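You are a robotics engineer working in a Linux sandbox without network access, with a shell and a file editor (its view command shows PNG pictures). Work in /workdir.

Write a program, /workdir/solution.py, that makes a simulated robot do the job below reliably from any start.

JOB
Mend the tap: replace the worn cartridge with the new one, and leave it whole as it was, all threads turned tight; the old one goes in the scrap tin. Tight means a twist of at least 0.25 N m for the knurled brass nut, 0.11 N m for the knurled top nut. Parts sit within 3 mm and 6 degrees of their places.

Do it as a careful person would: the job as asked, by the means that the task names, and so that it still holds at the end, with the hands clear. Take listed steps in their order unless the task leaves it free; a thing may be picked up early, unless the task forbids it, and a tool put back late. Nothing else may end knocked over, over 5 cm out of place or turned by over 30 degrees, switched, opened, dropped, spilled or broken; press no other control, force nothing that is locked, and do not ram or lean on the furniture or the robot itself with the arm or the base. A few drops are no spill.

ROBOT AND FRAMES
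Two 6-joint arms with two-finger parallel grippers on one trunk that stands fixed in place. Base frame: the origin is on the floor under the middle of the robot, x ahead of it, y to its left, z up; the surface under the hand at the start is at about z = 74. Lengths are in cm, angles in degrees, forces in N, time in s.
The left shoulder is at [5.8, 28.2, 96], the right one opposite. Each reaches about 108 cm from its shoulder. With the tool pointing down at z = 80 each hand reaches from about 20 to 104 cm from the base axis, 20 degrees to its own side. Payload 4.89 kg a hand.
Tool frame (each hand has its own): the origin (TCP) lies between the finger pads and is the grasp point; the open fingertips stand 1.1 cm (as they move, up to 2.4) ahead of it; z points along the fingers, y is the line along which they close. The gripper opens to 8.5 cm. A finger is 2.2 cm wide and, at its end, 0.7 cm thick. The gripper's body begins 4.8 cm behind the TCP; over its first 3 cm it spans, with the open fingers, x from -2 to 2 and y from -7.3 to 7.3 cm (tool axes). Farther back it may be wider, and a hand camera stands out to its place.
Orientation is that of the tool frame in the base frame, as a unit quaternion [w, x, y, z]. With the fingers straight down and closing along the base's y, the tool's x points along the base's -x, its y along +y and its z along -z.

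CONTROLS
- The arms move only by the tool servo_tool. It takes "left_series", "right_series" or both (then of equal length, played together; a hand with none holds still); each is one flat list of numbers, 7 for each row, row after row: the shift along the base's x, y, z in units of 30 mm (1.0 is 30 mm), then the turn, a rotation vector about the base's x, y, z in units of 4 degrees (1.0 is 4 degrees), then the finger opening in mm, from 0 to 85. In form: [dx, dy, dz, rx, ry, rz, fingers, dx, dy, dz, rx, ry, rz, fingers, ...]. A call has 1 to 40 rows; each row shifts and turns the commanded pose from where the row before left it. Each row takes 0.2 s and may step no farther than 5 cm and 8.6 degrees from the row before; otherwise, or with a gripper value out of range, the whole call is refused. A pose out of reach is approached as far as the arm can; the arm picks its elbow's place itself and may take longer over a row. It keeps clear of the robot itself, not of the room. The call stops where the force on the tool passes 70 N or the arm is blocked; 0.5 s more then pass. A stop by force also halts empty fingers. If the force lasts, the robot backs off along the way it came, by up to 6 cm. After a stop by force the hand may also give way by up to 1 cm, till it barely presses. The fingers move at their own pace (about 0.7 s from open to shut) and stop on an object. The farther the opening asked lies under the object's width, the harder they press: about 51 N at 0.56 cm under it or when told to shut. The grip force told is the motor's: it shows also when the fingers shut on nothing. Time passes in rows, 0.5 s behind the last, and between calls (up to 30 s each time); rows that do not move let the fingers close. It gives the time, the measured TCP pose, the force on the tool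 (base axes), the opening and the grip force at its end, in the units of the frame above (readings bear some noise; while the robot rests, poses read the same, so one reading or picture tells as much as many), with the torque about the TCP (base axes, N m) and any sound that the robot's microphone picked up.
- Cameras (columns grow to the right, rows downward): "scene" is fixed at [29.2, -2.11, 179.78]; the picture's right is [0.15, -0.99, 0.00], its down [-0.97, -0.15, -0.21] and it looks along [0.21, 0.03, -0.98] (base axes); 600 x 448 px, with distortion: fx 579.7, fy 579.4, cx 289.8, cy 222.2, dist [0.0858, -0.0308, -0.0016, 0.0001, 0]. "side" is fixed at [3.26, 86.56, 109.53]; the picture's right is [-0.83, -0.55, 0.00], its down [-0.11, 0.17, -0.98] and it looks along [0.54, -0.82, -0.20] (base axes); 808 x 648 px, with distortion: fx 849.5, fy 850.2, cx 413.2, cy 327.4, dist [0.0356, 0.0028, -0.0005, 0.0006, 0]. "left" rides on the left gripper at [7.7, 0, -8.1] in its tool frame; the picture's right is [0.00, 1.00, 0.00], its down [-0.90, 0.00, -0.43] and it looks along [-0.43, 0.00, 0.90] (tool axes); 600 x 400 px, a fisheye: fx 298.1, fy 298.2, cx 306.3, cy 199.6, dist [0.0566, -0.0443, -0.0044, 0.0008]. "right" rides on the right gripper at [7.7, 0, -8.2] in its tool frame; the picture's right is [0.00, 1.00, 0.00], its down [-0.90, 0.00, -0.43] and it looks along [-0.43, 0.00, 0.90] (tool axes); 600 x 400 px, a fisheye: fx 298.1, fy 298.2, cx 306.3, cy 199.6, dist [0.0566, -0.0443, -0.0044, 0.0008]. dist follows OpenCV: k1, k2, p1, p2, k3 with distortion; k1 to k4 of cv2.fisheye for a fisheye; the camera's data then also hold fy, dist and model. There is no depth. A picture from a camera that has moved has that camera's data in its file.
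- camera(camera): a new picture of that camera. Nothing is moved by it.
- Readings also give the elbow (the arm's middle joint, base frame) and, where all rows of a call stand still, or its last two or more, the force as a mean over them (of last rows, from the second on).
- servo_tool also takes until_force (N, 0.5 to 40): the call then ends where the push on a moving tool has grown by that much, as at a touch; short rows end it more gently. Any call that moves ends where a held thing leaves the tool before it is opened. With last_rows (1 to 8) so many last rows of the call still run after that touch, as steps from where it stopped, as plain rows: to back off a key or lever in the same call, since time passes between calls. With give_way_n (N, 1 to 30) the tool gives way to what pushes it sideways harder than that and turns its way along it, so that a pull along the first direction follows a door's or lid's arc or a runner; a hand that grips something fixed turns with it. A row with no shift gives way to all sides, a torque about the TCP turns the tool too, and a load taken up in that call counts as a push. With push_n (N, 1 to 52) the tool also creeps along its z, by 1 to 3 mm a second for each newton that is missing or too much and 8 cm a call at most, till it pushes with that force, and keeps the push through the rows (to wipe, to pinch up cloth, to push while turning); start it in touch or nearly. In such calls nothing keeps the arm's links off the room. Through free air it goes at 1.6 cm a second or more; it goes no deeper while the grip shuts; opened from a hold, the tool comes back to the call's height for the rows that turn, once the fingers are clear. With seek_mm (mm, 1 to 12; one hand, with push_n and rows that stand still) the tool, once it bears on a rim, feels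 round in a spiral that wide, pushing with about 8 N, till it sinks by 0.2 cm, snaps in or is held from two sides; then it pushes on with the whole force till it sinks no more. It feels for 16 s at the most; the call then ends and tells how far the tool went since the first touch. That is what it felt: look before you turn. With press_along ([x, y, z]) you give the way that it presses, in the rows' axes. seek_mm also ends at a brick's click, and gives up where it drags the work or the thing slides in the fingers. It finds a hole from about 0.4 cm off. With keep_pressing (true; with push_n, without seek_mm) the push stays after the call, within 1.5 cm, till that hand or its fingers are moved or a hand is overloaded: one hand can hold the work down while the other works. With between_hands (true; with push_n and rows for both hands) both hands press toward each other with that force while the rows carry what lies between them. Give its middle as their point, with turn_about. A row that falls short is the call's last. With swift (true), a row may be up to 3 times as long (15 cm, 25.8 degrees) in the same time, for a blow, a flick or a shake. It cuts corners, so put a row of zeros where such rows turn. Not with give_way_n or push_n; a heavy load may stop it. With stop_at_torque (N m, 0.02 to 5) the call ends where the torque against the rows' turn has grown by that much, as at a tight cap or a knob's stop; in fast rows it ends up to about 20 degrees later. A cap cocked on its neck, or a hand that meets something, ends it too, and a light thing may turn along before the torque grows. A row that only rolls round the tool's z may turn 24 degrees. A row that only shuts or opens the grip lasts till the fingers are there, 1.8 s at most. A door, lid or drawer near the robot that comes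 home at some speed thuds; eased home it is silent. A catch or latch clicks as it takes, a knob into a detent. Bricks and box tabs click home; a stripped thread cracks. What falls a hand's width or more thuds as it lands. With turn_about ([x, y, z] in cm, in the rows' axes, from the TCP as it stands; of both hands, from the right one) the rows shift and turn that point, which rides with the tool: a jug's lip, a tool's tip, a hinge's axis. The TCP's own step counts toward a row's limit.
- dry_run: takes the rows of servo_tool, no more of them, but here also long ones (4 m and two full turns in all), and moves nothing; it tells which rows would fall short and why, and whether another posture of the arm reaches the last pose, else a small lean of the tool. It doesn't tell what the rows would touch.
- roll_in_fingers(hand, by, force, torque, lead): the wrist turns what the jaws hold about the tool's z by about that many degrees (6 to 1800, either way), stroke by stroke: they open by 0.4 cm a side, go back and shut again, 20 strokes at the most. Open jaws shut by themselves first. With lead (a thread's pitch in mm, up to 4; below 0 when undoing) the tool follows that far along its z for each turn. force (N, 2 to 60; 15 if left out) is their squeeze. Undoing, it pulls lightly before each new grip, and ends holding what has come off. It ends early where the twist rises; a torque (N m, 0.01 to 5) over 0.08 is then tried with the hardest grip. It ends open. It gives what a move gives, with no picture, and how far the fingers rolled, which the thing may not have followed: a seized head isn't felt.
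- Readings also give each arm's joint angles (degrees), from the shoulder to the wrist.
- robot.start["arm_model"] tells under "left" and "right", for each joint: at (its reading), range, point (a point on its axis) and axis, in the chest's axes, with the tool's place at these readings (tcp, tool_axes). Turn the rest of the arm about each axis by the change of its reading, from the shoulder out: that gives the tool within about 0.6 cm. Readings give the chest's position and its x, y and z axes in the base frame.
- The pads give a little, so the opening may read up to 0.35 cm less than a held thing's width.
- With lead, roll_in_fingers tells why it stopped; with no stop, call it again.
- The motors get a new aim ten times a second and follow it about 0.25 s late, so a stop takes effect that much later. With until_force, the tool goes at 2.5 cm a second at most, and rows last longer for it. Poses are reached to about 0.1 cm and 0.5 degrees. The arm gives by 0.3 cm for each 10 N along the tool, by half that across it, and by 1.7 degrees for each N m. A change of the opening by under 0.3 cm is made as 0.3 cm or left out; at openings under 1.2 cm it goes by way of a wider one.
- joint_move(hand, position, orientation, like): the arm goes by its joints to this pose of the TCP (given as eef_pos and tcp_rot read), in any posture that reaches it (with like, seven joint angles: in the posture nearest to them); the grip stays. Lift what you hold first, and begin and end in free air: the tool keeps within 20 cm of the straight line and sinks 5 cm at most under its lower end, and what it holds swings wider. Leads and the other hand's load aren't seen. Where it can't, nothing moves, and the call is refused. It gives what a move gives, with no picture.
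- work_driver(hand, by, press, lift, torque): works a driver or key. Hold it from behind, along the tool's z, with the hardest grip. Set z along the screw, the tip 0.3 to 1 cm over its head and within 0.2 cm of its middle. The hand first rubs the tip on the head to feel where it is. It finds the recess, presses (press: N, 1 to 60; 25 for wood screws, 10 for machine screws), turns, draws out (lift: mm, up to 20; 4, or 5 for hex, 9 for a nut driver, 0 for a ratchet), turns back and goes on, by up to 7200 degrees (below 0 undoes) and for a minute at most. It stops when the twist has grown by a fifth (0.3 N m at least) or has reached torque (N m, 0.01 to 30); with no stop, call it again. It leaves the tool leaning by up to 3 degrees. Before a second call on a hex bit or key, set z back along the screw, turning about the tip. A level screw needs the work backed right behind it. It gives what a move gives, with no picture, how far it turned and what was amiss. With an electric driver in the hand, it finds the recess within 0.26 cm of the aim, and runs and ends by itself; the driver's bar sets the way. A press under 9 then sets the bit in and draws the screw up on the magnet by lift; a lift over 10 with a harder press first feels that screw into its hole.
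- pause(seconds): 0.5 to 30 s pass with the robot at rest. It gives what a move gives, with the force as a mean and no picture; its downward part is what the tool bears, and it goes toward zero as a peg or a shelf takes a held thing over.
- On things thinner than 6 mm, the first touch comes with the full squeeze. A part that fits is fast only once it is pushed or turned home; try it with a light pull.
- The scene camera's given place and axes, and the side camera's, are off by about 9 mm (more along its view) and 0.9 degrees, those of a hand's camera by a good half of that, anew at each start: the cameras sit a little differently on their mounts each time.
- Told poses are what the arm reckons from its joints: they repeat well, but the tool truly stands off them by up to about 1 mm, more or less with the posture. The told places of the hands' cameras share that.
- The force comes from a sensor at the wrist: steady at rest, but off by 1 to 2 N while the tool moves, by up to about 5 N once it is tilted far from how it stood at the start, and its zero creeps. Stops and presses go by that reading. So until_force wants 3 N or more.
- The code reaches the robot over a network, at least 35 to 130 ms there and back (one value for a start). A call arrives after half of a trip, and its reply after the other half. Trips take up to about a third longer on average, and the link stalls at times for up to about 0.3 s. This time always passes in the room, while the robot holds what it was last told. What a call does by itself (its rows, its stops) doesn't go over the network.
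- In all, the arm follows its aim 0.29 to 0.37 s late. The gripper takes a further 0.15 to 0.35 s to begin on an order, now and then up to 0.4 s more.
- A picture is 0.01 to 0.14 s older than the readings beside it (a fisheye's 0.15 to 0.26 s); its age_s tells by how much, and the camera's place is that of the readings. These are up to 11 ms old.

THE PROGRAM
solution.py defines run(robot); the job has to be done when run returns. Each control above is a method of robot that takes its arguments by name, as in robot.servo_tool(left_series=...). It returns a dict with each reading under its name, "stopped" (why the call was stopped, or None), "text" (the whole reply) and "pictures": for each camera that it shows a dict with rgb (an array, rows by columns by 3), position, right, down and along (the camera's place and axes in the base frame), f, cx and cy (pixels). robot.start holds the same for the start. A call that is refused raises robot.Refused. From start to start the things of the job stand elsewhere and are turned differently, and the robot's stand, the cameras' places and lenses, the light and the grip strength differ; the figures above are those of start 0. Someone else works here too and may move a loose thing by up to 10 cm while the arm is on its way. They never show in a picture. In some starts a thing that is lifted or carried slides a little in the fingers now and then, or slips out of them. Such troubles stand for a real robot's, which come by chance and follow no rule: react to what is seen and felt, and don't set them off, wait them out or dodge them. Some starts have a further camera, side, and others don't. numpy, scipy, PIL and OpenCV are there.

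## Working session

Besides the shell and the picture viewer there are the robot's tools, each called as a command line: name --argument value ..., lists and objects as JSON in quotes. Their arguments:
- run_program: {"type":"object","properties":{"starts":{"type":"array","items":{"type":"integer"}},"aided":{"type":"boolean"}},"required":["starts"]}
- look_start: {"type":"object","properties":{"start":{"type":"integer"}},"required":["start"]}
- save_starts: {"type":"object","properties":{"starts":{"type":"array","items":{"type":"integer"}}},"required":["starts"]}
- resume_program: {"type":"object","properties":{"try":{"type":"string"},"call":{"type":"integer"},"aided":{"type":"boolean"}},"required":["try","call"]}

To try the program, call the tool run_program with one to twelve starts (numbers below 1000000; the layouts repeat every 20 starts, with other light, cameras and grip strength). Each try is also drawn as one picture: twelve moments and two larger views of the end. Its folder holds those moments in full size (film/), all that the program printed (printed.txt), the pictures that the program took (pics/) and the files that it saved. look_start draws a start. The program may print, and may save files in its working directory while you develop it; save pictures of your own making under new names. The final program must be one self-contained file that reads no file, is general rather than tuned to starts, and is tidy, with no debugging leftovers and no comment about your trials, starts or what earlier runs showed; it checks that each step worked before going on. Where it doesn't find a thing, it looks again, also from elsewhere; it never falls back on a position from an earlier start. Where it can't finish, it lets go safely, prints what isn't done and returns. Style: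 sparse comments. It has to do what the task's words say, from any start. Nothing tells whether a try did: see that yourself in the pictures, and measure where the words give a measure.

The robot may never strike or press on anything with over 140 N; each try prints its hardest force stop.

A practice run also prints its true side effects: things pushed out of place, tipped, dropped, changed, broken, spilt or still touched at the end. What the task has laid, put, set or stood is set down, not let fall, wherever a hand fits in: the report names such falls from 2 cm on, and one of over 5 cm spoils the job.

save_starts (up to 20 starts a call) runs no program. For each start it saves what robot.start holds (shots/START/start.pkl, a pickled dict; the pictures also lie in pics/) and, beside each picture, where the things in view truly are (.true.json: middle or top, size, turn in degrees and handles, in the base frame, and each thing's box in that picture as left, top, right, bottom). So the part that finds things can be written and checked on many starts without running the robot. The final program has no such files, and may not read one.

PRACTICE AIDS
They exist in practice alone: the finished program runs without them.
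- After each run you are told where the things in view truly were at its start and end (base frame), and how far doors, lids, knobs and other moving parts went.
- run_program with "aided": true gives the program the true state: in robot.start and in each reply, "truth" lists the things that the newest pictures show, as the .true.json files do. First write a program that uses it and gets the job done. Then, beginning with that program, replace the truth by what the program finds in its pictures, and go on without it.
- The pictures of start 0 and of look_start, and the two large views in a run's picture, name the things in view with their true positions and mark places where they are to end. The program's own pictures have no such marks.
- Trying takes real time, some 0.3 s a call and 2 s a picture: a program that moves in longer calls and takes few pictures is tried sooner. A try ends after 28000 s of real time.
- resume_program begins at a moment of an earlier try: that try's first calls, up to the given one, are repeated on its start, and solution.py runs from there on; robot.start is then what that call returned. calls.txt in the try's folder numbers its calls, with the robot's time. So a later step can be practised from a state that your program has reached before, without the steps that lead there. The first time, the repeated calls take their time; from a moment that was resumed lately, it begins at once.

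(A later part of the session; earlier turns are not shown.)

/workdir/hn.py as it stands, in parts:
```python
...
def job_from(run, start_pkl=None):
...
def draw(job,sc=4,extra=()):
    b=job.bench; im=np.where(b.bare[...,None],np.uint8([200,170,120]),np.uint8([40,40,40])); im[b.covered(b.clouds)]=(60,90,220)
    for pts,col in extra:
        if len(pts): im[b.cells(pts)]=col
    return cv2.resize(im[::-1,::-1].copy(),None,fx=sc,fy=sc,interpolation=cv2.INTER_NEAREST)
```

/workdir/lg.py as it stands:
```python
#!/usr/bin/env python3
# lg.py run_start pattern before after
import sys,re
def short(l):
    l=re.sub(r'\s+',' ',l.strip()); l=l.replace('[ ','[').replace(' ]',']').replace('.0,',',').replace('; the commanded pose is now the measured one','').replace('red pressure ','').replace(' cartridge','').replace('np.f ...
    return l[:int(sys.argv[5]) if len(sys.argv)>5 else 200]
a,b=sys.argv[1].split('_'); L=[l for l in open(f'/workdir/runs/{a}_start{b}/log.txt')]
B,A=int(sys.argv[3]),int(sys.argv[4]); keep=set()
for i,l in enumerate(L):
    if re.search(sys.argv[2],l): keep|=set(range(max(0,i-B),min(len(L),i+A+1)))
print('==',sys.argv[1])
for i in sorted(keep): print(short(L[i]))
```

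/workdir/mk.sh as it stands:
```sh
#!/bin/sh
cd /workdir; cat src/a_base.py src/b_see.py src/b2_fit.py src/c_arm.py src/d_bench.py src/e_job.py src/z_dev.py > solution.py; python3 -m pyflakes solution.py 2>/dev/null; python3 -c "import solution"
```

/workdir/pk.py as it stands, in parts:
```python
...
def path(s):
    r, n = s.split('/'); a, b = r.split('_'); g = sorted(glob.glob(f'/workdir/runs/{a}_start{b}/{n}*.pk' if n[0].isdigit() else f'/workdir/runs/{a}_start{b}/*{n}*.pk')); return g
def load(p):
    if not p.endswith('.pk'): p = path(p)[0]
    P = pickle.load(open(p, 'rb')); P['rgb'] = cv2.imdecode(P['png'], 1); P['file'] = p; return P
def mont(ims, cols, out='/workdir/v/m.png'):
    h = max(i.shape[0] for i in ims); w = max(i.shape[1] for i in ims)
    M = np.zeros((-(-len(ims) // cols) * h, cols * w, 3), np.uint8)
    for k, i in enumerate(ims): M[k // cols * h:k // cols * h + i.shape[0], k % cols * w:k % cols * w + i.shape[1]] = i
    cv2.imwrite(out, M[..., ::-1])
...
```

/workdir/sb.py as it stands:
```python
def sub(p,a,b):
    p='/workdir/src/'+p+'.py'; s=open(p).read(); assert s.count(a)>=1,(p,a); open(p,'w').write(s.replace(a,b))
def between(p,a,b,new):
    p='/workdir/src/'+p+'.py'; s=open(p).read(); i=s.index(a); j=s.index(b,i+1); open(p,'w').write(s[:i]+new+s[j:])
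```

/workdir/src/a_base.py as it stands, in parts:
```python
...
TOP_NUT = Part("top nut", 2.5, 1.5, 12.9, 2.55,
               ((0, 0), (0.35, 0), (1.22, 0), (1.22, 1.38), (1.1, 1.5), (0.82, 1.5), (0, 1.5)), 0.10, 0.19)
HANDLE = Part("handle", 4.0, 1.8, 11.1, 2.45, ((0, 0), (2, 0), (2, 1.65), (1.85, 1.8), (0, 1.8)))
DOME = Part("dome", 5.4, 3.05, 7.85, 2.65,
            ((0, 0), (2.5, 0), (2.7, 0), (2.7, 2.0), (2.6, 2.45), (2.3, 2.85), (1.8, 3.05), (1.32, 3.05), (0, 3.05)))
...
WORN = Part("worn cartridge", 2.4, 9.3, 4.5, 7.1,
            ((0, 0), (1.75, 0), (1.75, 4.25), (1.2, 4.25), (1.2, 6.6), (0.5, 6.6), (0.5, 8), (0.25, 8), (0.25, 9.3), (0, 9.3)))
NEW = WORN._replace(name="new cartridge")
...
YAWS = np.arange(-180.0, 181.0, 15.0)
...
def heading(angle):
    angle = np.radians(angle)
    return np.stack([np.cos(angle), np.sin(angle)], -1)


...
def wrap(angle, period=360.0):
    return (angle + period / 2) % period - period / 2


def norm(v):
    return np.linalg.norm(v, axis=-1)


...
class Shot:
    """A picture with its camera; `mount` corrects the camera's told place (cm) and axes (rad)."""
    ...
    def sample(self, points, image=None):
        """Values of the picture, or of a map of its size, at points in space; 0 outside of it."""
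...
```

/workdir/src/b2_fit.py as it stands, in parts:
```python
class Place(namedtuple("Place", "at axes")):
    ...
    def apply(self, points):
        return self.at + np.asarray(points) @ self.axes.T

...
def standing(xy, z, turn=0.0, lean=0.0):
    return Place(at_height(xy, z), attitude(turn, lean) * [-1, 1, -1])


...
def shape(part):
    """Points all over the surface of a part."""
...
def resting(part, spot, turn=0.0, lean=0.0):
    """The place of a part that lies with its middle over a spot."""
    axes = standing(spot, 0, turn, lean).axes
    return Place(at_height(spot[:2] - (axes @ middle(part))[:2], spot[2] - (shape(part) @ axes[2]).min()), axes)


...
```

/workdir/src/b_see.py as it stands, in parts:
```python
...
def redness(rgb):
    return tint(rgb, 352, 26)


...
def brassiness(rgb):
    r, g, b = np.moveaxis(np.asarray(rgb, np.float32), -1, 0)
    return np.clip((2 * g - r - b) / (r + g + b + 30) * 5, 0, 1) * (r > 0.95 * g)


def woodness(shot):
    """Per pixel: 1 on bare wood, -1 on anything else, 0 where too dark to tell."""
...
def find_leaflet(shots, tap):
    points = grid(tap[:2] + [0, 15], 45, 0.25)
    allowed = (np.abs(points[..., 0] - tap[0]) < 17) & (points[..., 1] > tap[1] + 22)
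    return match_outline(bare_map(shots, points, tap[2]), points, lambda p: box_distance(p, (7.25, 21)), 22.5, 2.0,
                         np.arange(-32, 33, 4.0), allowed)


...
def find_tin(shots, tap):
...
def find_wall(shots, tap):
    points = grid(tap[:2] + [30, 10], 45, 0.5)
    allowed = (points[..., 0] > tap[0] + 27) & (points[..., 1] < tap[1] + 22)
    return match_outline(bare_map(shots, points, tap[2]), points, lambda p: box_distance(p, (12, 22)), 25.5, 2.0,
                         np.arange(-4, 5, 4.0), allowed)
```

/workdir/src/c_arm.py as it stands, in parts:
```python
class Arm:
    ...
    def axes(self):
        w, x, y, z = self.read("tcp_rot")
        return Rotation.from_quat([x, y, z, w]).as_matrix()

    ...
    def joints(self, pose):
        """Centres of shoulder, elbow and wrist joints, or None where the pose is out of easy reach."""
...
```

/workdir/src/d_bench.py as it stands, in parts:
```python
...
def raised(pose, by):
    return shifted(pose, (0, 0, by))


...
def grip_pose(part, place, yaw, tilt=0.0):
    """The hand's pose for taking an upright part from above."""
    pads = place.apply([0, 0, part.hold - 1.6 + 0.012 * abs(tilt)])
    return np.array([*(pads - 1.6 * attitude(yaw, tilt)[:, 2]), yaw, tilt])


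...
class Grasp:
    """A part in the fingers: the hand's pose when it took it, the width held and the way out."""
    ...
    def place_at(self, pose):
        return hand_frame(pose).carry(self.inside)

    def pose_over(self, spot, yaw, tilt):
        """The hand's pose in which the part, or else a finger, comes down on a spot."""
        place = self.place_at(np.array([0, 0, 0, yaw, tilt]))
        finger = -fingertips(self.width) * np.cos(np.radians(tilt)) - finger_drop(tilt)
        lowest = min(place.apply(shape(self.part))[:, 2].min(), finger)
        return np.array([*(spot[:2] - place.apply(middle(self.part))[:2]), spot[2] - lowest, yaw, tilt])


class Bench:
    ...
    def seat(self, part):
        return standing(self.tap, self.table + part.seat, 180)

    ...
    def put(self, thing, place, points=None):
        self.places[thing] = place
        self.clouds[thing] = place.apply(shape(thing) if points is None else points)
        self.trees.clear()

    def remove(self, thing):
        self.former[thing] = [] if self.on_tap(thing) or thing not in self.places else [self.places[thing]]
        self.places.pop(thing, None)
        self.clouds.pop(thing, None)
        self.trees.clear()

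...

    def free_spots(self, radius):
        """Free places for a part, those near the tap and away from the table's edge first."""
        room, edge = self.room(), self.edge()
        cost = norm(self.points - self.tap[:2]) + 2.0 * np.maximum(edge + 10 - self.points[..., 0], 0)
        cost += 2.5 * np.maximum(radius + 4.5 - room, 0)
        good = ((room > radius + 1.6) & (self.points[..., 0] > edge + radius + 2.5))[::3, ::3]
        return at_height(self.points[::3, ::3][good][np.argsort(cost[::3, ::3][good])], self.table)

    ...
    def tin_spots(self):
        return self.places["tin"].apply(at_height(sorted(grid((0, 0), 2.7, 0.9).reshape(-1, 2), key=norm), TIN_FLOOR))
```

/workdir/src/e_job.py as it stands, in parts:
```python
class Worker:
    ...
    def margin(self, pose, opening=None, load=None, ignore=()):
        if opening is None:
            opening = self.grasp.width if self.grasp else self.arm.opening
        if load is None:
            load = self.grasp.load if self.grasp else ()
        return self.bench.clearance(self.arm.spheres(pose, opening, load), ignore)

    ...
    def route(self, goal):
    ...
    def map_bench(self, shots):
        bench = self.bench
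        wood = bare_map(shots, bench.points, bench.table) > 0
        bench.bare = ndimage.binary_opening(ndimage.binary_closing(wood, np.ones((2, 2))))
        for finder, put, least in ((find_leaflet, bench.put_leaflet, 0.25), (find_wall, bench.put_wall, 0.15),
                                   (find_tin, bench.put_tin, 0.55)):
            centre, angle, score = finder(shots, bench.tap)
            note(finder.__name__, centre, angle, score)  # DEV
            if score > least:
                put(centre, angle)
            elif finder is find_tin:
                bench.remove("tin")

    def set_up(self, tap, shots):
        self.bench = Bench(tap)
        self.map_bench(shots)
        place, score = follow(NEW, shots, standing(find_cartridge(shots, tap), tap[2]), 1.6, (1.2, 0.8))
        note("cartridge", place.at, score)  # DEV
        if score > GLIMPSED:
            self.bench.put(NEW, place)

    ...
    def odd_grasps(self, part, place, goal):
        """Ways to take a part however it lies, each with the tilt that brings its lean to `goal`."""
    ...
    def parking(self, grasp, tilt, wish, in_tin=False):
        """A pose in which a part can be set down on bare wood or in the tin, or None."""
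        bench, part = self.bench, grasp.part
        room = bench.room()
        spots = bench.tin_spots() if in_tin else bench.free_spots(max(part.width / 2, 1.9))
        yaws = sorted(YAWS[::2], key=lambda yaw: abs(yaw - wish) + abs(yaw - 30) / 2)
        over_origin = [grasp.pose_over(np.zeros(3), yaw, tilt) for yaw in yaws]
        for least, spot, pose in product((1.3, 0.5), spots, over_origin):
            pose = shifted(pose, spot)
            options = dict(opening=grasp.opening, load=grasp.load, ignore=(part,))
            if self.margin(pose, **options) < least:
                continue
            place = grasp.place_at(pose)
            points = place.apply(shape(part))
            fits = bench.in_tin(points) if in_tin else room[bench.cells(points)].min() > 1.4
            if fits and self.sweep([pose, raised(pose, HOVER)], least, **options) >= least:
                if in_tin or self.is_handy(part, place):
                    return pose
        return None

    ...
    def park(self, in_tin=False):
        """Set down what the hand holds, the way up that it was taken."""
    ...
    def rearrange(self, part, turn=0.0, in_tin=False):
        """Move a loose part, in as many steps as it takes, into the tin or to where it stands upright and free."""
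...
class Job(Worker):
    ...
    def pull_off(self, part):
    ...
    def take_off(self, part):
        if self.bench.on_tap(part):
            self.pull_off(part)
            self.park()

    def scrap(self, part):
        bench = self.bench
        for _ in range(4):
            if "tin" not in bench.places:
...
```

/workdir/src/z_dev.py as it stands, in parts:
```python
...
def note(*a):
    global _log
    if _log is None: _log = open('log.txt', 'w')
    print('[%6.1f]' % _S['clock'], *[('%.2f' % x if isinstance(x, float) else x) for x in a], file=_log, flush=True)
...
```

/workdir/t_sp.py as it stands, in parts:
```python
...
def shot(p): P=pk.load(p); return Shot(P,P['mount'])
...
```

```bash
cd /workdir; cat > t_r.py <<'E'
from hn import *
job,_=job_from('025_117'); b=job.bench
b.put(NEW,b.seat(NEW)); b.put(WORN,standing(b.tin_spots()[0],74.35)); b.remove(TOP_NUT)
pl=resting(TOP_NUT,np.array([77.5,-8.14,74]),147.37+180,90); print(pl.axes[:,2])
b.put(TOP_NUT,pl)
print([(g.pose,f) for g,f in job.odd_grasps(TOP_NUT,pl,0)])
g=Grasp(TOP_NUT,pl,np.array([77.47,-8.14,76.5,147.37,0])); b.remove(TOP_NUT); job.grasp=g
job.arm.pose=raised(g.pose,6.5); goal=np.array([82.03,6.96,80.04,-90,0.77])
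print([round(job.margin(raised(goal,z)),2) for z in range(0,26,2)]); print([round(job.margin(raised(job.arm.pose,z)),2) for z in range(0,26,2)])
t=time.time()
try: print(job.route(goal))
except Setback as e: print(e)
print(time.time()-t)
cv2.imwrite('v/m.png',draw(job,3,[(pl.apply(shape(TOP_NUT)),(255,0,0)),(goal[None],(0,255,0))])[...,::-1])
E
python t_r.py
```

```text
[-0.84  0.54  0.  ]
[]
[2.0, 2.25, 2.53, -9.0, -9.0, -9.0, -9.0, -9.0, -9.0, -9.0, -9.0, -9.0, -9.0]
[3.0, 3.0, 3.0, 3.0, 3.0, 3.0, 3.0, 3.0, 3.0, 3.0, 3.0, 3.0, 3.0]
there is no free way for the hand
6.813955068588257
```

```bash
cd /workdir; grep "find_leaflet\|find_wall\|find_tin" runs/025_start120/log.txt | awk '{print}' | sed -E 's/\[ *[0-9.]+\] //; s/  +/ /g' | sort | uniq -c | sort -k2,2 -k1,1nr | head -30;  python lg.py 025_120 'rearrange dome' 1 6 220; cat > t_r.py <<'E'
from hn import *
job,shots=job_from('025_120'); b=job.bench
b.put(NEW,b.seat(NEW)); b.put(WORN,standing(b.tin_spots()[0],74.35)); b.remove(TOP_NUT); b.remove(HANDLE); b.remove(DOME)
pl=standing((47.42,10.02),73.95); b.put(DOME,pl)
for k in (0,len(shots)-12):
    job.map_bench(shots[k:k+3]); print(b.places['leaflet'].at,b.places['leaflet'].turn)
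    print([(y,round(job.margin(grip_pose(DOME,pl,y),7.2,(),(DOME,)),1),round(job.margin(raised(grip_pose(DOME,pl,y),6.5),7.2,(),(DOME,)),1)) for y in YAWS[::2]])
E
python t_r.py
```

```text
      2 find_leaflet [63.92 31.77] -9.50 0.72
      1 find_leaflet [60.42 32.52] -19.50 0.60
      1 find_leaflet [60.42 32.52] -19.50 0.70
      1 find_leaflet [60.42 32.52] -19.75 0.61
      1 find_leaflet [60.42 32.52] -19.75 0.64
      1 find_leaflet [60.42 32.52] -19.75 0.67
      1 find_leaflet [60.42 32.52] -19.75 0.75
      1 find_leaflet [60.42 32.52] -20.00 0.43
      1 find_leaflet [60.42 32.52] -20.00 0.55
      1 find_leaflet [60.42 32.52] -20.00 0.56
      1 find_leaflet [60.42 32.52] -20.00 0.62
      1 find_leaflet [63.68 31.57] -9.25 0.67
      1 find_leaflet [64.17 31.52] -10.00 0.48
      1 find_leaflet [64.17 31.52] -10.00 0.53
      1 find_leaflet [64.17 31.77] -9.75 0.39
      1 find_leaflet [65.92 31.02] -17.00 0.37
      1 find_leaflet [72.42 44.52] -25.00 0.28
      6 find_tin [ 51.92 -14.48] 0.00 0.94
      5 find_tin [ 51.92 -14.48] 0.00 0.88
      2 find_tin [ 51.92 -14.48] 0.00 0.87
      2 find_tin [ 51.92 -14.48] 0.00 0.93
      1 find_tin [ 51.92 -14.23] 0.00 0.87
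      1 find_tin [ 51.92 -14.48] 0.00 0.89
      1 find_tin [ 52.18 -14.18] 0.00 0.89
      2 find_wall [87.42 17.02] 0.00 0.47
      2 find_wall [87.92 16.52] 0.00 0.42
      2 find_wall [87.92 17.02] 0.00 0.43
      2 find_wall [87.92 17.02] 0.00 0.49
      1 find_wall [87.42 16.52] 0.00 0.43
      1 find_wall [87.42 16.52] 0.00 0.45
== 025_120
[714.6] inspect dome [47.42 10.02 73.95] (([47.31, 9.97, 74.]), ([0.02, 0.01, 1.]), (0.6685855354020579)) 0.63
[714.6] rearrange dome 0 [47.45 9.59 76.73 -75. -15.] [(0, 0, 6.5)] [68.21 5.16 76.73 -120. -15.]
[729.7] SETBACK the fingers met something on the way to a part
[736.6] pic 086_overview [43.76 19.04 111.98 -0.22 5.27] dome(44.7, 8.4, 75.5, -44, 0)
[739.0] pic 087_overview [43.72 1.04 111.97 -0.21 5.27]
[741.4] pic 088_overview [49.75 -12.92 109.97 -0.21 5.27]
[741.4] find_leaflet [60.42 32.52] -19.75 0.61
[741.4] find_wall [87.42 17.02] 0.00 0.45
[64.   31.25 74.  ] -10.0
[(np.float64(-180.0), -9.0, -9.0), (np.float64(-150.0), -9.0, -9.0), (np.float64(-120.0), 2.0, 3.0), (np.float64(-90.0), 1.1, 2.6), (np.float64(-60.0), 1.5, 3.0), (np.float64(-30.0), 0.9, 2.2), (np.float64(0.0), -0.5, 2.0), (np.float64(30.0), 0.2, 2.2), (np.float64(60.0), 2.0, 3.0), (np.float64(90.0), 1.1, 2.6), (np.float64(120.0), 1.5, 3.0), (np.float64(150.0), 0.6, 2.2), (np.float64(180.0), -0.7, 0.4)]
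[60.5 32.5 74. ] -19.75
[(np.float64(-180.0), -9.0, -9.0), (np.float64(-150.0), -9.0, -9.0), (np.float64(-120.0), -1.2, -1.4), (np.float64(-90.0), -0.5, -0.1), (np.float64(-60.0), -0.4, 0.1), (np.float64(-30.0), -0.5, -1.2), (np.float64(0.0), -0.9, -0.5), (np.float64(30.0), -1.1, 0.2), (np.float64(60.0), 0.0, -0.1), (np.float64(90.0), -1.0, -0.3), (np.float64(120.0), -0.4, 0.1), (np.float64(150.0), -0.5, -1.2), (np.float64(180.0), -0.9, -0.3)]
```

```bash
cd /workdir; python lg.py 025_120 'find_leaflet|leaflet\(|STEP|!!|rearr|set down|drag' 0 0 170 | sed -n '1,62p' | awk '{print}' | grep -v "take off the top\|STEP look" | cut -c1-170 | head -52
```

```text
== 025_120
[6.2] pic 000_find_tap [45.95 -15.96 116.06 0.06 20.04] new(46.3, 0.2, 78.6, 37, 0) handle(54.8, 3, 86, -90, 0) dome(58, 3, 83.3, -90, 0) top nut(58, 3, 87.7, -90, 0) lea
[24.4] find_leaflet [63.68 31.57] -9.25 0.67
[44.5] find_leaflet [63.92 31.77] -9.50 0.72
[52.9] find_leaflet [63.92 31.77] -9.50 0.72
[63.0] find_leaflet [65.92 31.02] -17.00 0.37
[163.9] set down top nut [68.42 -3.48 76.5 0. 0.] 0.02
[166.9] STEP take off the handle
[176.6] find_leaflet [64.17 31.52] -10.00 0.53
[197.6] set down handle [64.83 -8.63 76.4 0. 0.] -0.09
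[200.8] STEP take off the dome
[210.6] find_leaflet [64.17 31.52] -10.00 0.48
[224.7] !! ['heard: pop'] [57.92 2.98 86.26 14.82 -0.11] 5.45 [0.1 -0.1 -0.2]
[233.7] set down dome [47.42 10.02 76.6 60. 0.] 0.11
[236.7] STEP take off the brass nut
[244.8] find_leaflet [64.17 31.77] -9.75 0.39
[337.0] set down brass nut [50.42 -4.98 76.45 90. 0.] 0.03
[340.0] STEP take off the pressure ring
[349.5] find_leaflet [72.42 44.52] -25.00 0.28
[369.5] set down pressure ring [68.42 4.02 76.5 60. 0.] -0.02
[372.5] STEP put the worn in the scrap tin
[376.4] pic 040_overview [43.78 18.97 111.92 -0.12 5.04] ring(68.5, 4, 74.5, -45, 0) leaflet(60.5, 32.3, 88.3, -110, 0)
[381.2] find_leaflet [60.42 32.52] -20.00 0.43
[402.1] set down worn [51.92 -14.48 81.4 30. 0.] -0.04
[414.0] find_leaflet [60.42 32.52] -20.00 0.55
[414.0] STEP fit the new
[423.3] find_leaflet [60.42 32.52] -20.00 0.56
[438.6] rearrange new 0 [45.84 0.11 81.18 -135. -15.] [([-1.19, -1.19, 6.28])] [66.71 11.16 81.18 -120. -15.]
[468.7] set down new [66.71 11.16 81.18 -120. -15.] 0.03
[532.5] STEP fit the pressure ring
[541.7] find_leaflet [60.42 32.52] -19.75 0.64
[567.4] STEP fit the brass nut
[576.2] find_leaflet [60.42 32.52] -20.00 0.62
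[689.3] STEP fit the dome
[698.2] find_leaflet [60.42 32.52] -19.50 0.70
[714.6] rearrange dome 0 [47.45 9.59 76.73 -75. -15.] [(0, 0, 6.5)] [68.21 5.16 76.73 -120. -15.]
[741.4] find_leaflet [60.42 32.52] -19.75 0.61
[802.0] !! ['heard: snap'] [57.99 3. 87.12 -105.37 -0.18] 2.93 [-4.8 -4.85 29.34]
[803.8] !! stopped in row 2 (right hand): the held thing left the tool [] [57.88 3.02 87.36 -104.79 -0.16] 2.75 [0.6 0. -0.7]
[806.2] STEP fit the handle
[815.5] find_leaflet [60.42 32.52] -19.50 0.60
[839.9] STEP fit the top nut
[848.8] find_leaflet [60.42 32.52] -19.75 0.67
[965.9] STEP check the scrap tin
[975.1] find_leaflet [60.42 32.52] -19.75 0.75
```

```bash
cd /workdir; python lg.py 025_120 'STEP take off the pressure' 0 24 230 | grep -v still; python lg.py 025_120 'pic 0(29|30|31|32|33)' 0 0 200;  python pk.py 4 0.75 025_120/030 025_120/031 025_120/032 025_120/033 025_120/034 025_120/035 025_120/036 025_120/037 025_120/038 025_120/039 025_120/040 025_120/041; python - <<'E'
import pk,glob
for f in sorted(glob.glob('runs/025_start120/0[234]*.pk')):
    P=pk.load(f); t=[(t['centre'],t['yaw']) for t in P['truth'] if t['name']=='leaflet']
    if t: print(f[-22:],P['clock'],t)
E
```

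```text
== 025_120
[340.0] STEP take off the pressure ring
[344.7] pic 035_overview [43.82 18.97 111.95 -0.24 4.93] brass nut(50.5, -5.1, 75, -120, 0)
[347.1] pic 036_overview [43.84 0.99 111.93 -0.24 4.93]
[349.5] pic 037_overview [49.87 -12.98 109.95 -0.24 4.93]
[349.5] find_leaflet [72.42 44.52] -25.00 0.28
[349.5] find_wall [87.92 16.52] 0.00 0.37
[349.5] find_tin [51.92 -14.48] 0.00 0.94
[358.7] pic 038_gripped_pressure [57.92 3.03 85.29 14.82 -0.34]
[360.7] pulled pressure ring [-0.5 -0.3 0.4] 3.39
[365.8] pic 039_carried_pressure [68.45 4.01 79.96 60.1 -0.06] ring(68.5, 4, 78, -45, 0)
[369.5] set down pressure ring [68.42 4.02 76.5 60. 0.] -0.02
[372.5] STEP put the worn in the scrap tin
[376.4] pic 040_overview [43.78 18.97 111.92 -0.12 5.04] ring(68.5, 4, 74.5, -45, 0) leaflet(60.5, 32.3, 88.3, -110, 0)
[378.8] pic 041_overview [43.83 1.01 111.94 -0.12 5.04]
[381.2] pic 042_overview [49.83 -12.97 109.96 -0.12 5.04]
[381.2] find_leaflet [60.42 32.52] -20.00 0.43
[381.2] find_wall [87.92 17.02] 0.00 0.43
[381.2] find_tin [51.92 -14.48] 0.00 0.94
== 025_120
[230.0] pic 029_carried_dome [47.35 10.01 80.13 60. 0.17] dome(47.4, 10, 78.9, -45, 0)
[240.0] pic 030_overview [43.78 18.98 112.05 0.23 5.16] dome(47.4, 10, 75.5, -45, 0)
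[242.4] pic 031_overview [43.78 0.99 112.02 0.24 5.16]
[244.8] pic 032_overview [49.76 -12.98 110.06 0.35 5.16]
[326.3] pic 033_gripped_brass [57.95 3.01 85.29 120.1 -0.06] brass nut(58, 3, 83.9, -90, 0)
art120/020_overview.pk 171.8 [([63.9, 31.2, 88.3], -100.0)]
/023_gripped_handle.pk 187.4 [([63.9, 31.2, 88.3], -100.0)]
/024_carried_handle.pk 193.9 [([63.9, 31.2, 88.3], -100.0)]
art120/025_overview.pk 205.8 [([63.9, 31.2, 88.3], -100.0)]
20/028_gripped_dome.pk 222.8 [([63.9, 31.2, 88.3], -100.0)]
20/029_carried_dome.pk 230.0 [([63.9, 31.2, 88.3], -100.0)]
art120/030_overview.pk 240.0 [([63.9, 31.2, 88.3], -100.0)]
0/033_gripped_brass.pk 326.3 [([63.9, 31.2, 88.3], -100.0)]
0/034_carried_brass.pk 333.4 [([63.9, 31.2, 88.3], -100.0)]
art120/035_overview.pk 344.7 [([63.9, 31.2, 88.3], -100.0)]
38_gripped_pressure.pk 358.7 [([63.9, 31.2, 88.3], -100.0)]
39_carried_pressure.pk 365.8 [([63.9, 31.2, 88.3], -100.0)]
art120/040_overview.pk 376.4 [([60.5, 32.3, 88.3], -110.0)]
20/043_gripped_worn.pk 391.6 [([60.5, 32.3, 88.3], -110.0)]
art120/045_overview.pk 409.2 [([60.5, 32.3, 88.3], -110.0)]
art120/048_overview.pk 418.5 [([60.5, 32.3, 88.3], -110.0)]
```

View /workdir/v/m.png

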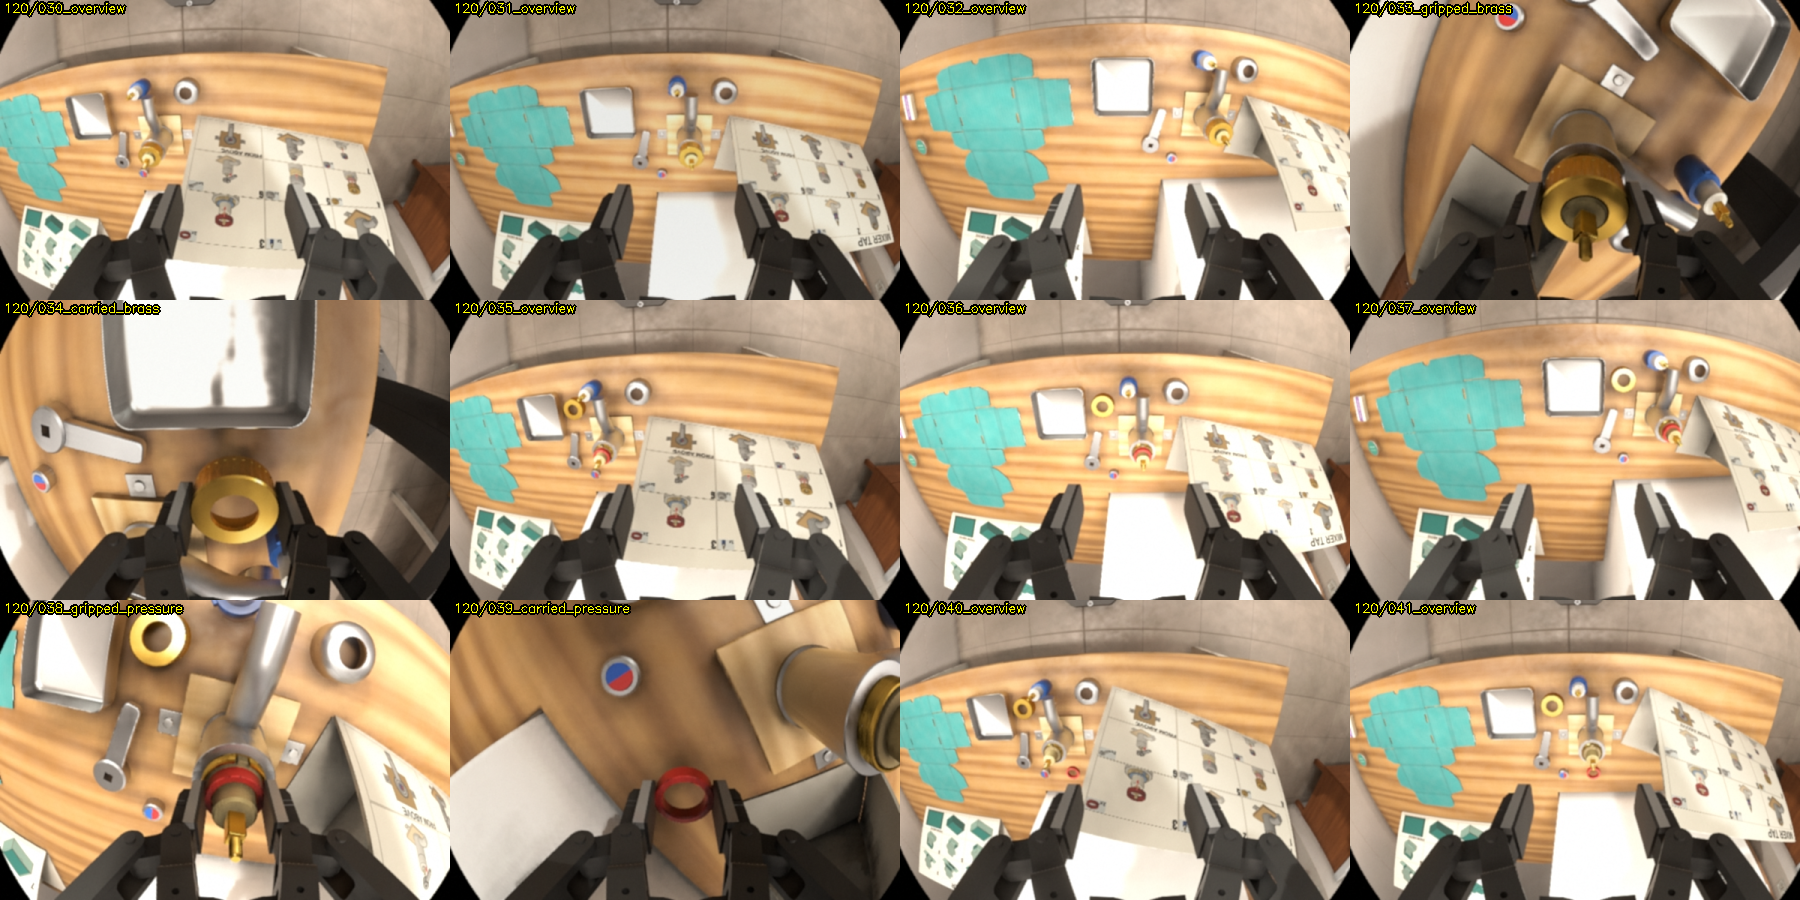

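```bash
cd /workdir; cat > t_l.py <<'E'
from hn import *
job,shots=job_from('025_120'); b=job.bench
def sh(i): P=pk.load('025_120/%03d'%i); return Shot(P,P['mount'])
S=[sh(i) for i in (35,36,37)]
ims=[s.rgb for s in S]+[np.repeat(((woodness(s)+1)*127).astype(np.uint8)[...,None],3,2) for s in S]
pk.mont([cv2.resize(i,None,fx=.7,fy=.7) for i in ims],3)
for s,ps in zip(S,[[(400,200),(450,250),(330,190),(400,120),(200,240)]]*3):
    rgb=cv2.GaussianBlur(s.rgb.astype(np.float32),(0,0),2); w=(rgb[...,0]-rgb[...,2])/(rgb[...,0]+10); print(np.median(w[w>0.28]),[(rgb[y,x].round(),w[y,x].round(2)) for x,y in ps])
E
python t_l.py
```

```text
0.47124055 [(array([195., 183., 165.], dtype=float32), np.float32(0.15)), (array([252., 241., 216.], dtype=float32), np.float32(0.14)), (array([218., 202., 177.], dtype=float32), np.float32(0.18)), (array([251., 197., 132.], dtype=float32), np.float32(0.46)), (array([225., 167., 111.], dtype=float32), np.float32(0.49))]
0.42976362 [(array([250., 237., 207.], dtype=float32), np.float32(0.16)), (array([255., 254., 230.], dtype=float32), np.float32(0.09)), (array([240., 217., 189.], dtype=float32), np.float32(0.2)), (array([255., 226., 158.], dtype=float32), np.float32(0.36)), (array([251., 190., 121.], dtype=float32), np.float32(0.5))]
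0.44821385 [(array([254., 211., 143.], dtype=float32), np.float32(0.42)), (array([201., 179., 158.], dtype=float32), np.float32(0.2)), (array([238., 227., 217.], dtype=float32), np.float32(0.09)), (array([183., 143., 101.], dtype=float32), np.float32(0.43)), (array([186., 174., 132.], dtype=float32), np.float32(0.27))]
```

View /workdir/v/m.png

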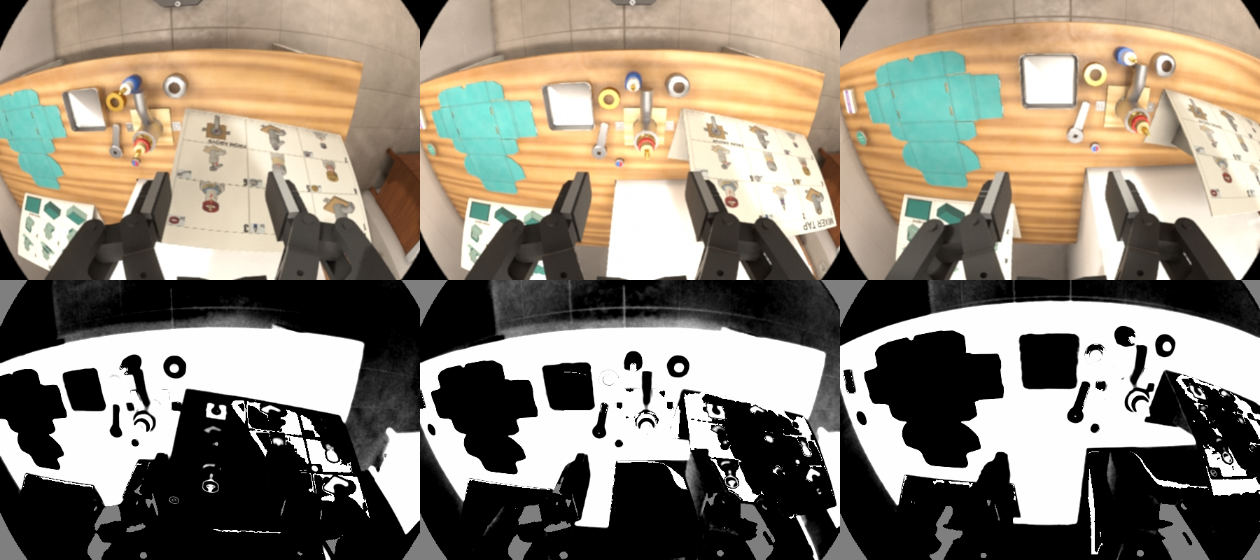

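```bash
cd /workdir; cat > ds.py <<'E'
# dataset of overview triples with truth
import pk,glob,pickle,os,numpy as np
out=[]
for d in sorted(glob.glob('runs/0*_start*')):
    if int(d[5:8])<16: continue
    fs=sorted(glob.glob(d+'/*_overview.pk'))
    if len(fs)<8: continue
    Ps=[pickle.load(open(f,'rb')) for f in fs]
    if not Ps[0].get('truth'): continue
    allt=[t for f in sorted(glob.glob(d+'/*.pk'))[:20] for t in pickle.load(open(f,'rb'))['truth']]
    tap=np.array([*[t for t in allt if t['name']=='chrome dome'][0]['centre'][:2],74.])
    i=5
    while i+2<len(fs):
        n=[int(os.path.basename(f)[:3]) for f in fs[i:i+3]]
        if n[2]-n[0]==2:
            T={t['name']:t for P in Ps[i:i+3] for t in P['truth']}
            if 'leaflet' in T: out.append((fs[i:i+3],tap,np.array(T['leaflet']['centre'][:2]),T['leaflet']['yaw']+90,{k:(v.get('centre'),v.get('yaw')) for k,v in T.items() if 'tin' in k}))
            i+=3
        else: i+=1
pickle.dump(out,open('ds.pkl','wb')); print(len(out),len({o[0][0].split('/')[1].split('_')[1] for o in out}))
E
python ds.py; cat > t_l2.py <<'E'
from hn import *
import sys
D=pickle.load(open('ds.pkl','rb')); seen={}; sel=[]
for o in D:
    k=o[0][0].split('/')[1].split('_')[1]; seen.setdefault(k,[]).append(o)
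for k,v in seen.items(): sel+=v[-13:][::2]
def shots(o): return [Shot(P,P['mount']) for P in map(pk.load,o[0])]
if __name__=='__main__':
  res=[]
  for o in sel[int(sys.argv[1])::2]:
    c,a,s=find_leaflet(shots(o),o[1]); e=(c-21*heading(a+90))-(o[2]-21*heading(o[3]+90)); res.append((o[0][0][5:-12],norm(e),wrap(a-o[3],180),s))
  r=np.array([x[1:] for x in res]); print(len(r),'mouth err pct',np.percentile(r[:,0],[50,90,99]),'score',np.percentile(r[:,2],[0,5,50]))
  for x in res:
    if x[1]>1.0 or abs(x[2])>3: print('%s %.1f %.1f %.2f'%x)
E
(python t_l2.py 0 > o0.txt & python t_l2.py 1 > o1.txt; wait); cat o0.txt o1.txt
```

```text
583 31
109 mouth err pct [ 0.35  0.49 13.95] score [0.2  0.43 0.58]
019_start6/030 14.8 -31.5 0.23
019_start6/077 4.5 0.0 0.20
025_start120/035 15.0 -20.2 0.29
108 mouth err pct [0.35 0.49 0.75] score [0.21 0.43 0.57]
019_start6/063 4.9 -1.0 0.23
```

```bash
cd /workdir; python - <<'E'
from sb import *
between('b_see','def woodness','def bare_map','''def woodness(shot):
    """Per pixel: 1 on bare wood, -1 on anything else, 0 where too dark to tell."""
    rgb = cv2.GaussianBlur(shot.rgb.astype(np.float32), (0, 0), 0.8)
    r, g, b = np.moveaxis(rgb, -1, 0)
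    warmth, yellowness = (r - b) / (r + 10), (g - b) / (g + 10)
    sure = (warmth > 0.28) & (r < 246)
    levels = (np.median(warmth[sure]), np.median(yellowness[sure])) if sure.any() else (0.5, 0.33)
    share = np.where(r > 246, np.maximum(warmth / levels[0], yellowness / levels[1]), warmth / levels[0])
    wood = np.clip((share - 0.58) / 0.12, -1, 1)
    wood = np.minimum(wood, 1 - 2 * np.clip(np.maximum(4 * redness(rgb), 4 * brassiness(rgb) - 2), 0, 1))
    return wood * (rgb.max(-1) > 45)


''')
E
cat > t_l3.py <<'E'
from t_l2 import *
res=[]
for o in sel[int(sys.argv[1])::2]:
    S=shots(o); c,a,s=find_leaflet(S,o[1]); e=(c-21*heading(a+90))-(o[2]-21*heading(o[3]+90))
    w=find_wall(S,o[1]); t=find_tin(S,o[1]); tt=[v for k,v in o[4].items() if v[0]]
    res.append((o[0][0][5:-12],norm(e),wrap(a-o[3],180),s,*(w[0]-o[1][:2]),w[2],norm(t[0]-tt[0][0][:2]) if tt else 0,t[2]))
r=np.array([x[1:] for x in res]); print(len(r)); print(np.percentile(r,[0,5,50,95,100],axis=0))
for x in res:
    if x[1]>1.0 or abs(x[2])>3 or x[7]>0.8 or x[3]<0.4 or x[8]<0.65: print(x[0],np.array(x[1:]))
E
(python t_l3.py 0 > o0.txt & python t_l3.py 1 > o1.txt; wait); cat o0.txt o1.txt
```

```text
109
[[ 0.05 -0.5   0.46 29.   13.    0.29  0.    0.73]
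 [ 0.11 -0.5   0.48 29.   13.5   0.32  0.    0.76]
 [ 0.32  0.25  0.58 29.5  13.5   0.41  0.    0.93]
 [ 0.52  0.5   0.65 29.5  13.5   0.49  0.25  0.97]
 [ 0.61  0.75  0.79 29.5  14.    0.52  0.35  0.98]]
108
[[ 0.05 -0.5   0.46 29.   13.    0.29  0.    0.7 ]
 [ 0.1  -0.5   0.47 29.   13.5   0.32  0.    0.74]
 [ 0.29  0.25  0.58 29.5  13.5   0.41  0.    0.93]
 [ 0.52  0.5   0.7  29.5  14.    0.5   0.25  0.97]
 [ 0.58  0.75  0.79 30.   14.    0.52  0.25  0.98]]
```

```bash
cd /workdir; cat > ed5.py <<'E'
from sb import *
between('e_job','        for finder, put, least in ((find_leaflet','    def set_up','''        for thing, finder, put, least in (("leaflet", find_leaflet, bench.put_leaflet, 0.38),
                                          ("wall", find_wall, bench.put_wall, 0.24), ("tin", find_tin, bench.put_tin, 0.55)):
            centre, angle, score = finder(shots, bench.tap)
            note(finder.__name__, centre, angle, score)  # DEV
            if score > (least if thing == "tin" or thing in bench.places else least / 2):
                put(centre, angle)
            elif thing == "tin":
                bench.remove(thing)

''')
sub('d_bench','''    def free_spots(self, radius):
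        """Free places for a part, those near the tap and away from the table's edge first."""''','''    def free_spots(self, radius, space):
        """Free places for a part; those near the tap, with space round them and away from the edge come first."""''')
sub('d_bench','np.maximum(radius + 4.5 - room, 0)','np.maximum(radius + space - room, 0)')
sub('e_job','''        spots = bench.tin_spots() if in_tin else bench.free_spots(max(part.width / 2, 1.9))
        yaws = sorted(YAWS[::2], key=lambda yaw: abs(yaw - wish) + abs(yaw - 30) / 2)
        over_origin = [grasp.pose_over(np.zeros(3), yaw, tilt) for yaw in yaws]
''','''        yaws = sorted(YAWS[::2], key=lambda yaw: abs(yaw - wish) + abs(yaw - 30) / 2)
        over_origin = [grasp.pose_over(np.zeros(3), yaw, tilt) for yaw in yaws]
        space = 4.5 if grasp.place_at(over_origin[0]).lean < 6 else 9.0
        spots = bench.tin_spots() if in_tin else bench.free_spots(max(part.width / 2, 1.9), space)
''')
sub('e_job','''            if self.margin(pose, **options) < least:
                continue
''','''            if self.arm.joints(raised(pose, 12 * least)) is None or self.margin(pose, **options) < least:
                continue
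''')
sub('e_job','''            self.pull_off(part)
            self.park()

''','''            self.pull_off(part)
            self.park()
        elif 45 < self.bench.places[part].lean < 135:
            self.rearrange(part)

''')
E
python ed5.py; ./mk.sh; cat > t_l.py <<'E'
from hn import *
def sh(p): P=pk.load(p); return Shot(P,P['mount'])
S=[sh(i) for i in ('025_120/036','019_6/031','024_117/055','024_111/089')]
ims=[s.rgb for s in S]+[np.repeat(((woodness(s)+1)*127).astype(np.uint8)[...,None],3,2) for s in S]
pk.mont([cv2.resize(i,None,fx=.6,fy=.6) for i in ims],4)
E
python t_l.py
```

```text
(no output)
```

View /workdir/v/m.png

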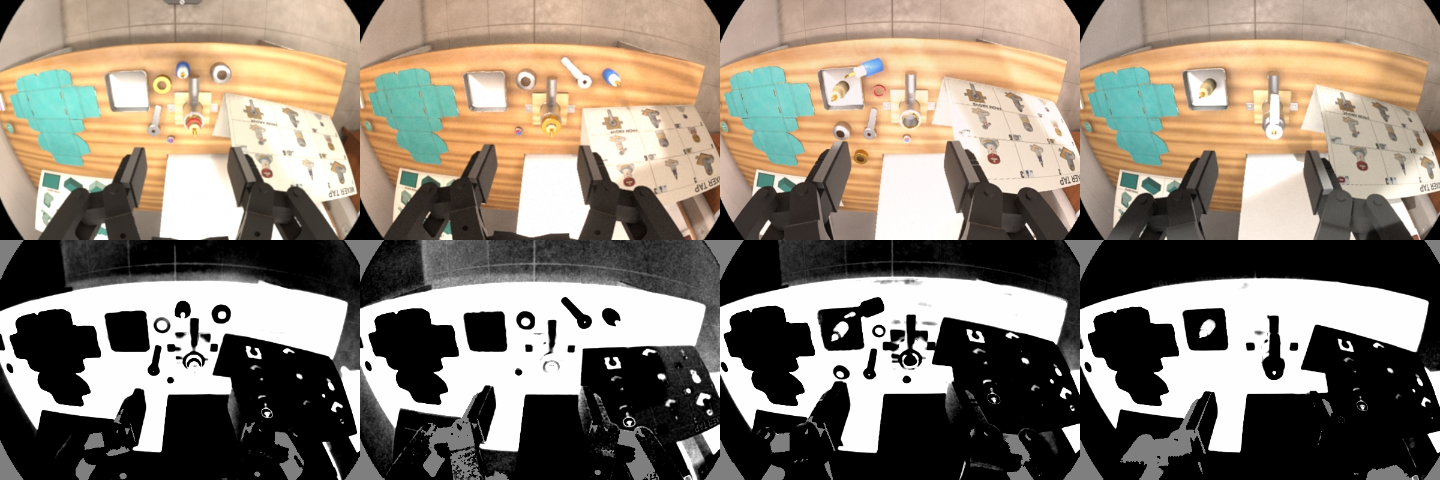

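```bash
cd /workdir; cat > t_w.py <<'E'
from t_l2 import *
rows=[]
for k,v in seen.items():
    o=v[-1]; S=shots(o); tap=o[1]; s=S[1]
    rgb=cv2.GaussianBlur(s.rgb.astype(np.float32),(0,0),0.8)+5
    c=np.log(rgb[...,0]/rgb[...,2]); y=np.log(rgb[...,1]/rgb[...,2]); ok=(rgb[...,0]<251)
    def reg(x0,x1,y0,y1):
        P=np.stack(np.meshgrid(np.arange(x0,x1,.3),np.arange(y0,y1,.3),[0]),-1).reshape(-1,3)+tap
        m=s.sample(P,ok)>.99; return s.sample(P,c)[m] if m.sum()>20 else np.array([np.nan]), s.sample(P,y)
    w=reg(-17,-12,15,40); f=reg(-30,-20,-25,25); l=reg(4,9,15,40)
    lev=np.median(c[(c>0.35)&ok]); 
    rows.append((int(k),lev,*np.percentile(w[0],[5,50]),*np.percentile(f[0],[50,95]),np.median(l[0]),np.median(y[(c>0.35)&ok]),np.percentile(w[1],5),np.median(l[1])))
print('start level wood5 wood50 floor50 floor95 leaflet | ylev ywood5 yleaf')
print(np.array(sorted(rows,key=lambda r:r[4]))[[0,1,2,3,8,12,16,20,24,-5,-4,-3,-2,-1]])
E
python t_w.py
```

```text
Traceback (most recent call last):
  File "/workdir/t_w.py", line 12, in <module>
    rows.append((int(k),lev,*np.percentile(w[0],[5,50]),*np.percentile(f[0],[50,95]),np.median(l[0]),np.median(y[(c>0.35)&ok]),np.percentile(w[1],5),np.median(l[1])))
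                 ~~~^^^
ValueError: invalid literal for int() with base 10: 'start4'
```

```bash
cd /workdir; sed -i 's/int(k),lev/int(k[5:]),lev/' t_w.py; python t_w.py
```

```text
start level wood5 wood50 floor50 floor95 leaflet | ylev ywood5 yleaf
[[126.     0.42   0.35   0.4   -0.04  -0.02  -0.07   0.25   0.2   -0.  ]
 [  1.     0.47   0.42   0.45   0.     0.03  -0.03   0.29   0.24  -0.  ]
 [ 15.     0.44   0.39   0.42   0.01   0.03  -0.     0.26   0.23   0.01]
 [  0.     0.43   0.34   0.41   0.02   0.05  -0.04   0.24   0.21  -0.02]
 [  3.     0.51   0.45   0.48   0.07   0.1    0.06   0.3    0.24   0.03]
 [  5.     0.54   0.46   0.49   0.11   0.14   0.09   0.31   0.26   0.06]
 [ 10.     0.55   0.49   0.54   0.15   0.17   0.11   0.32   0.28   0.03]
 [ 19.     0.58   0.47   0.55   0.18   0.21   0.08   0.34   0.31   0.06]
 [135.     0.66   0.6    0.63   0.21   0.24   0.19   0.38   0.33   0.11]
 [  7.     0.66   0.62   0.66   0.23   0.26   0.21   0.4    0.37   0.14]
 [120.     0.65   0.59   0.67   0.25   0.29   0.15   0.39   0.34   0.1 ]
 [117.     0.55   0.33   0.5    0.25   0.27   0.17   0.32   0.24   0.09]
 [ 16.     0.69   0.63   0.65   0.25   0.27   0.22   0.38   0.27   0.1 ]
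 [  6.     0.74   0.73   0.77   0.31   0.34   0.23   0.4    0.37   0.09]]
```

```bash
cd /workdir; python - <<'E'
from sb import *
between('b_see','    r, g, b = np.moveaxis(rgb, -1, 0)\n    warmth, yel','    wood = np.minimum(wood, 1 - 2','''    r, g, b = np.moveaxis(rgb + 5, -1, 0)
    warmth, yellowness, lit, clipped = np.log(r / b), np.log(g / b), rgb.max(-1) > 45, r > 251
    sure = lit & ~clipped & (warmth > np.percentile(warmth[lit], 85) - 0.2)
    wood = (warmth - np.median(warmth[sure]) + 0.22) / 0.08
    wood = np.clip(np.maximum(wood, np.where(clipped, (yellowness - np.median(yellowness[sure]) + 0.14) / 0.05, -1)), -1, 1)
''')
sub('b_see','return wood * (rgb.max(-1) > 45)','return wood * lit')
E
sed -i 's/norm(t\[0\]-tt\[0\]\[0\]\[:2\]) if tt else 0,t\[2\]))/norm(t[0]-tt[0][0][:2]) if tt else 0,t[2],edge(S,o[1])))/; 2i def edge(S,tap):\n    b=Bench(tap); b.bare=ndimage.binary_opening(ndimage.binary_closing(bare_map(S,b.points,74)>0,np.ones((2,2)))); return b.edge()-tap[0]' t_l3.py
(python t_l3.py 0 > o0.txt & python t_l3.py 1 > o1.txt; wait); cat o0.txt o1.txt; python t_l.py
```

```text
109
[[  0.05  -0.25   0.48  29.    13.     0.29   0.     0.58 -18.5 ]
 [  0.18  -0.15   0.49  29.    13.     0.32   0.     0.68 -18.5 ]
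 [  0.33   0.25   0.58  29.5   13.5    0.41   0.     0.9  -18.  ]
 [  0.53   0.5    0.64  29.5   13.5    0.5    0.25   0.95 -18.  ]
 [  0.58   0.75   0.77  29.5   13.5    0.51   0.35   0.96 -18.  ]]
018_start12/040 [  0.27   0.     0.48  29.    13.     0.32   0.     0.64 -18.  ]
018_start12/071 [  0.27   0.     0.48  29.    13.     0.32   0.     0.62 -18.  ]
018_start12/101 [  0.27   0.     0.48  29.    13.     0.32   0.     0.63 -18.  ]
025_start132/030 [  0.1    0.     0.49  29.5   13.5    0.32   0.     0.58 -18.  ]
025_start132/048 [  0.27   0.     0.49  29.5   13.5    0.32   0.     0.59 -18.  ]
025_start132/077 [  0.27   0.     0.49  29.5   13.5    0.32   0.     0.58 -18.  ]
108
[[  0.05  -0.25   0.47  29.    13.     0.29   0.     0.57 -18.5 ]
 [  0.12  -0.25   0.49  29.    13.     0.32   0.     0.64 -18.5 ]
 [  0.34   0.25   0.58  29.5   13.5    0.41   0.     0.9  -18.  ]
 [  0.53   0.5    0.68  29.5   13.5    0.51   0.25   0.94 -18.  ]
 [  0.64   0.75   0.77  29.5   13.5    0.51   0.25   0.96 -18.  ]]
018_start12/048 [  0.1    0.     0.47  29.    13.     0.32   0.     0.64 -18.  ]
018_start12/083 [  0.27   0.     0.48  29.    13.     0.32   0.     0.64 -18.  ]
018_start12/115 [  0.27   0.     0.49  29.    13.     0.32   0.     0.61 -18.  ]
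025_start132/020 [  0.1    0.     0.5   29.5   13.5    0.32   0.     0.6  -18.  ]
025_start132/040 [  0.27   0.     0.5   29.5   13.5    0.32   0.     0.6  -18.  ]
025_start132/063 [  0.27   0.     0.49  29.    13.5    0.32   0.     0.57 -18.  ]
025_start132/091 [  0.1    0.     0.49  29.5   13.5    0.32   0.     0.61 -18.  ]
```

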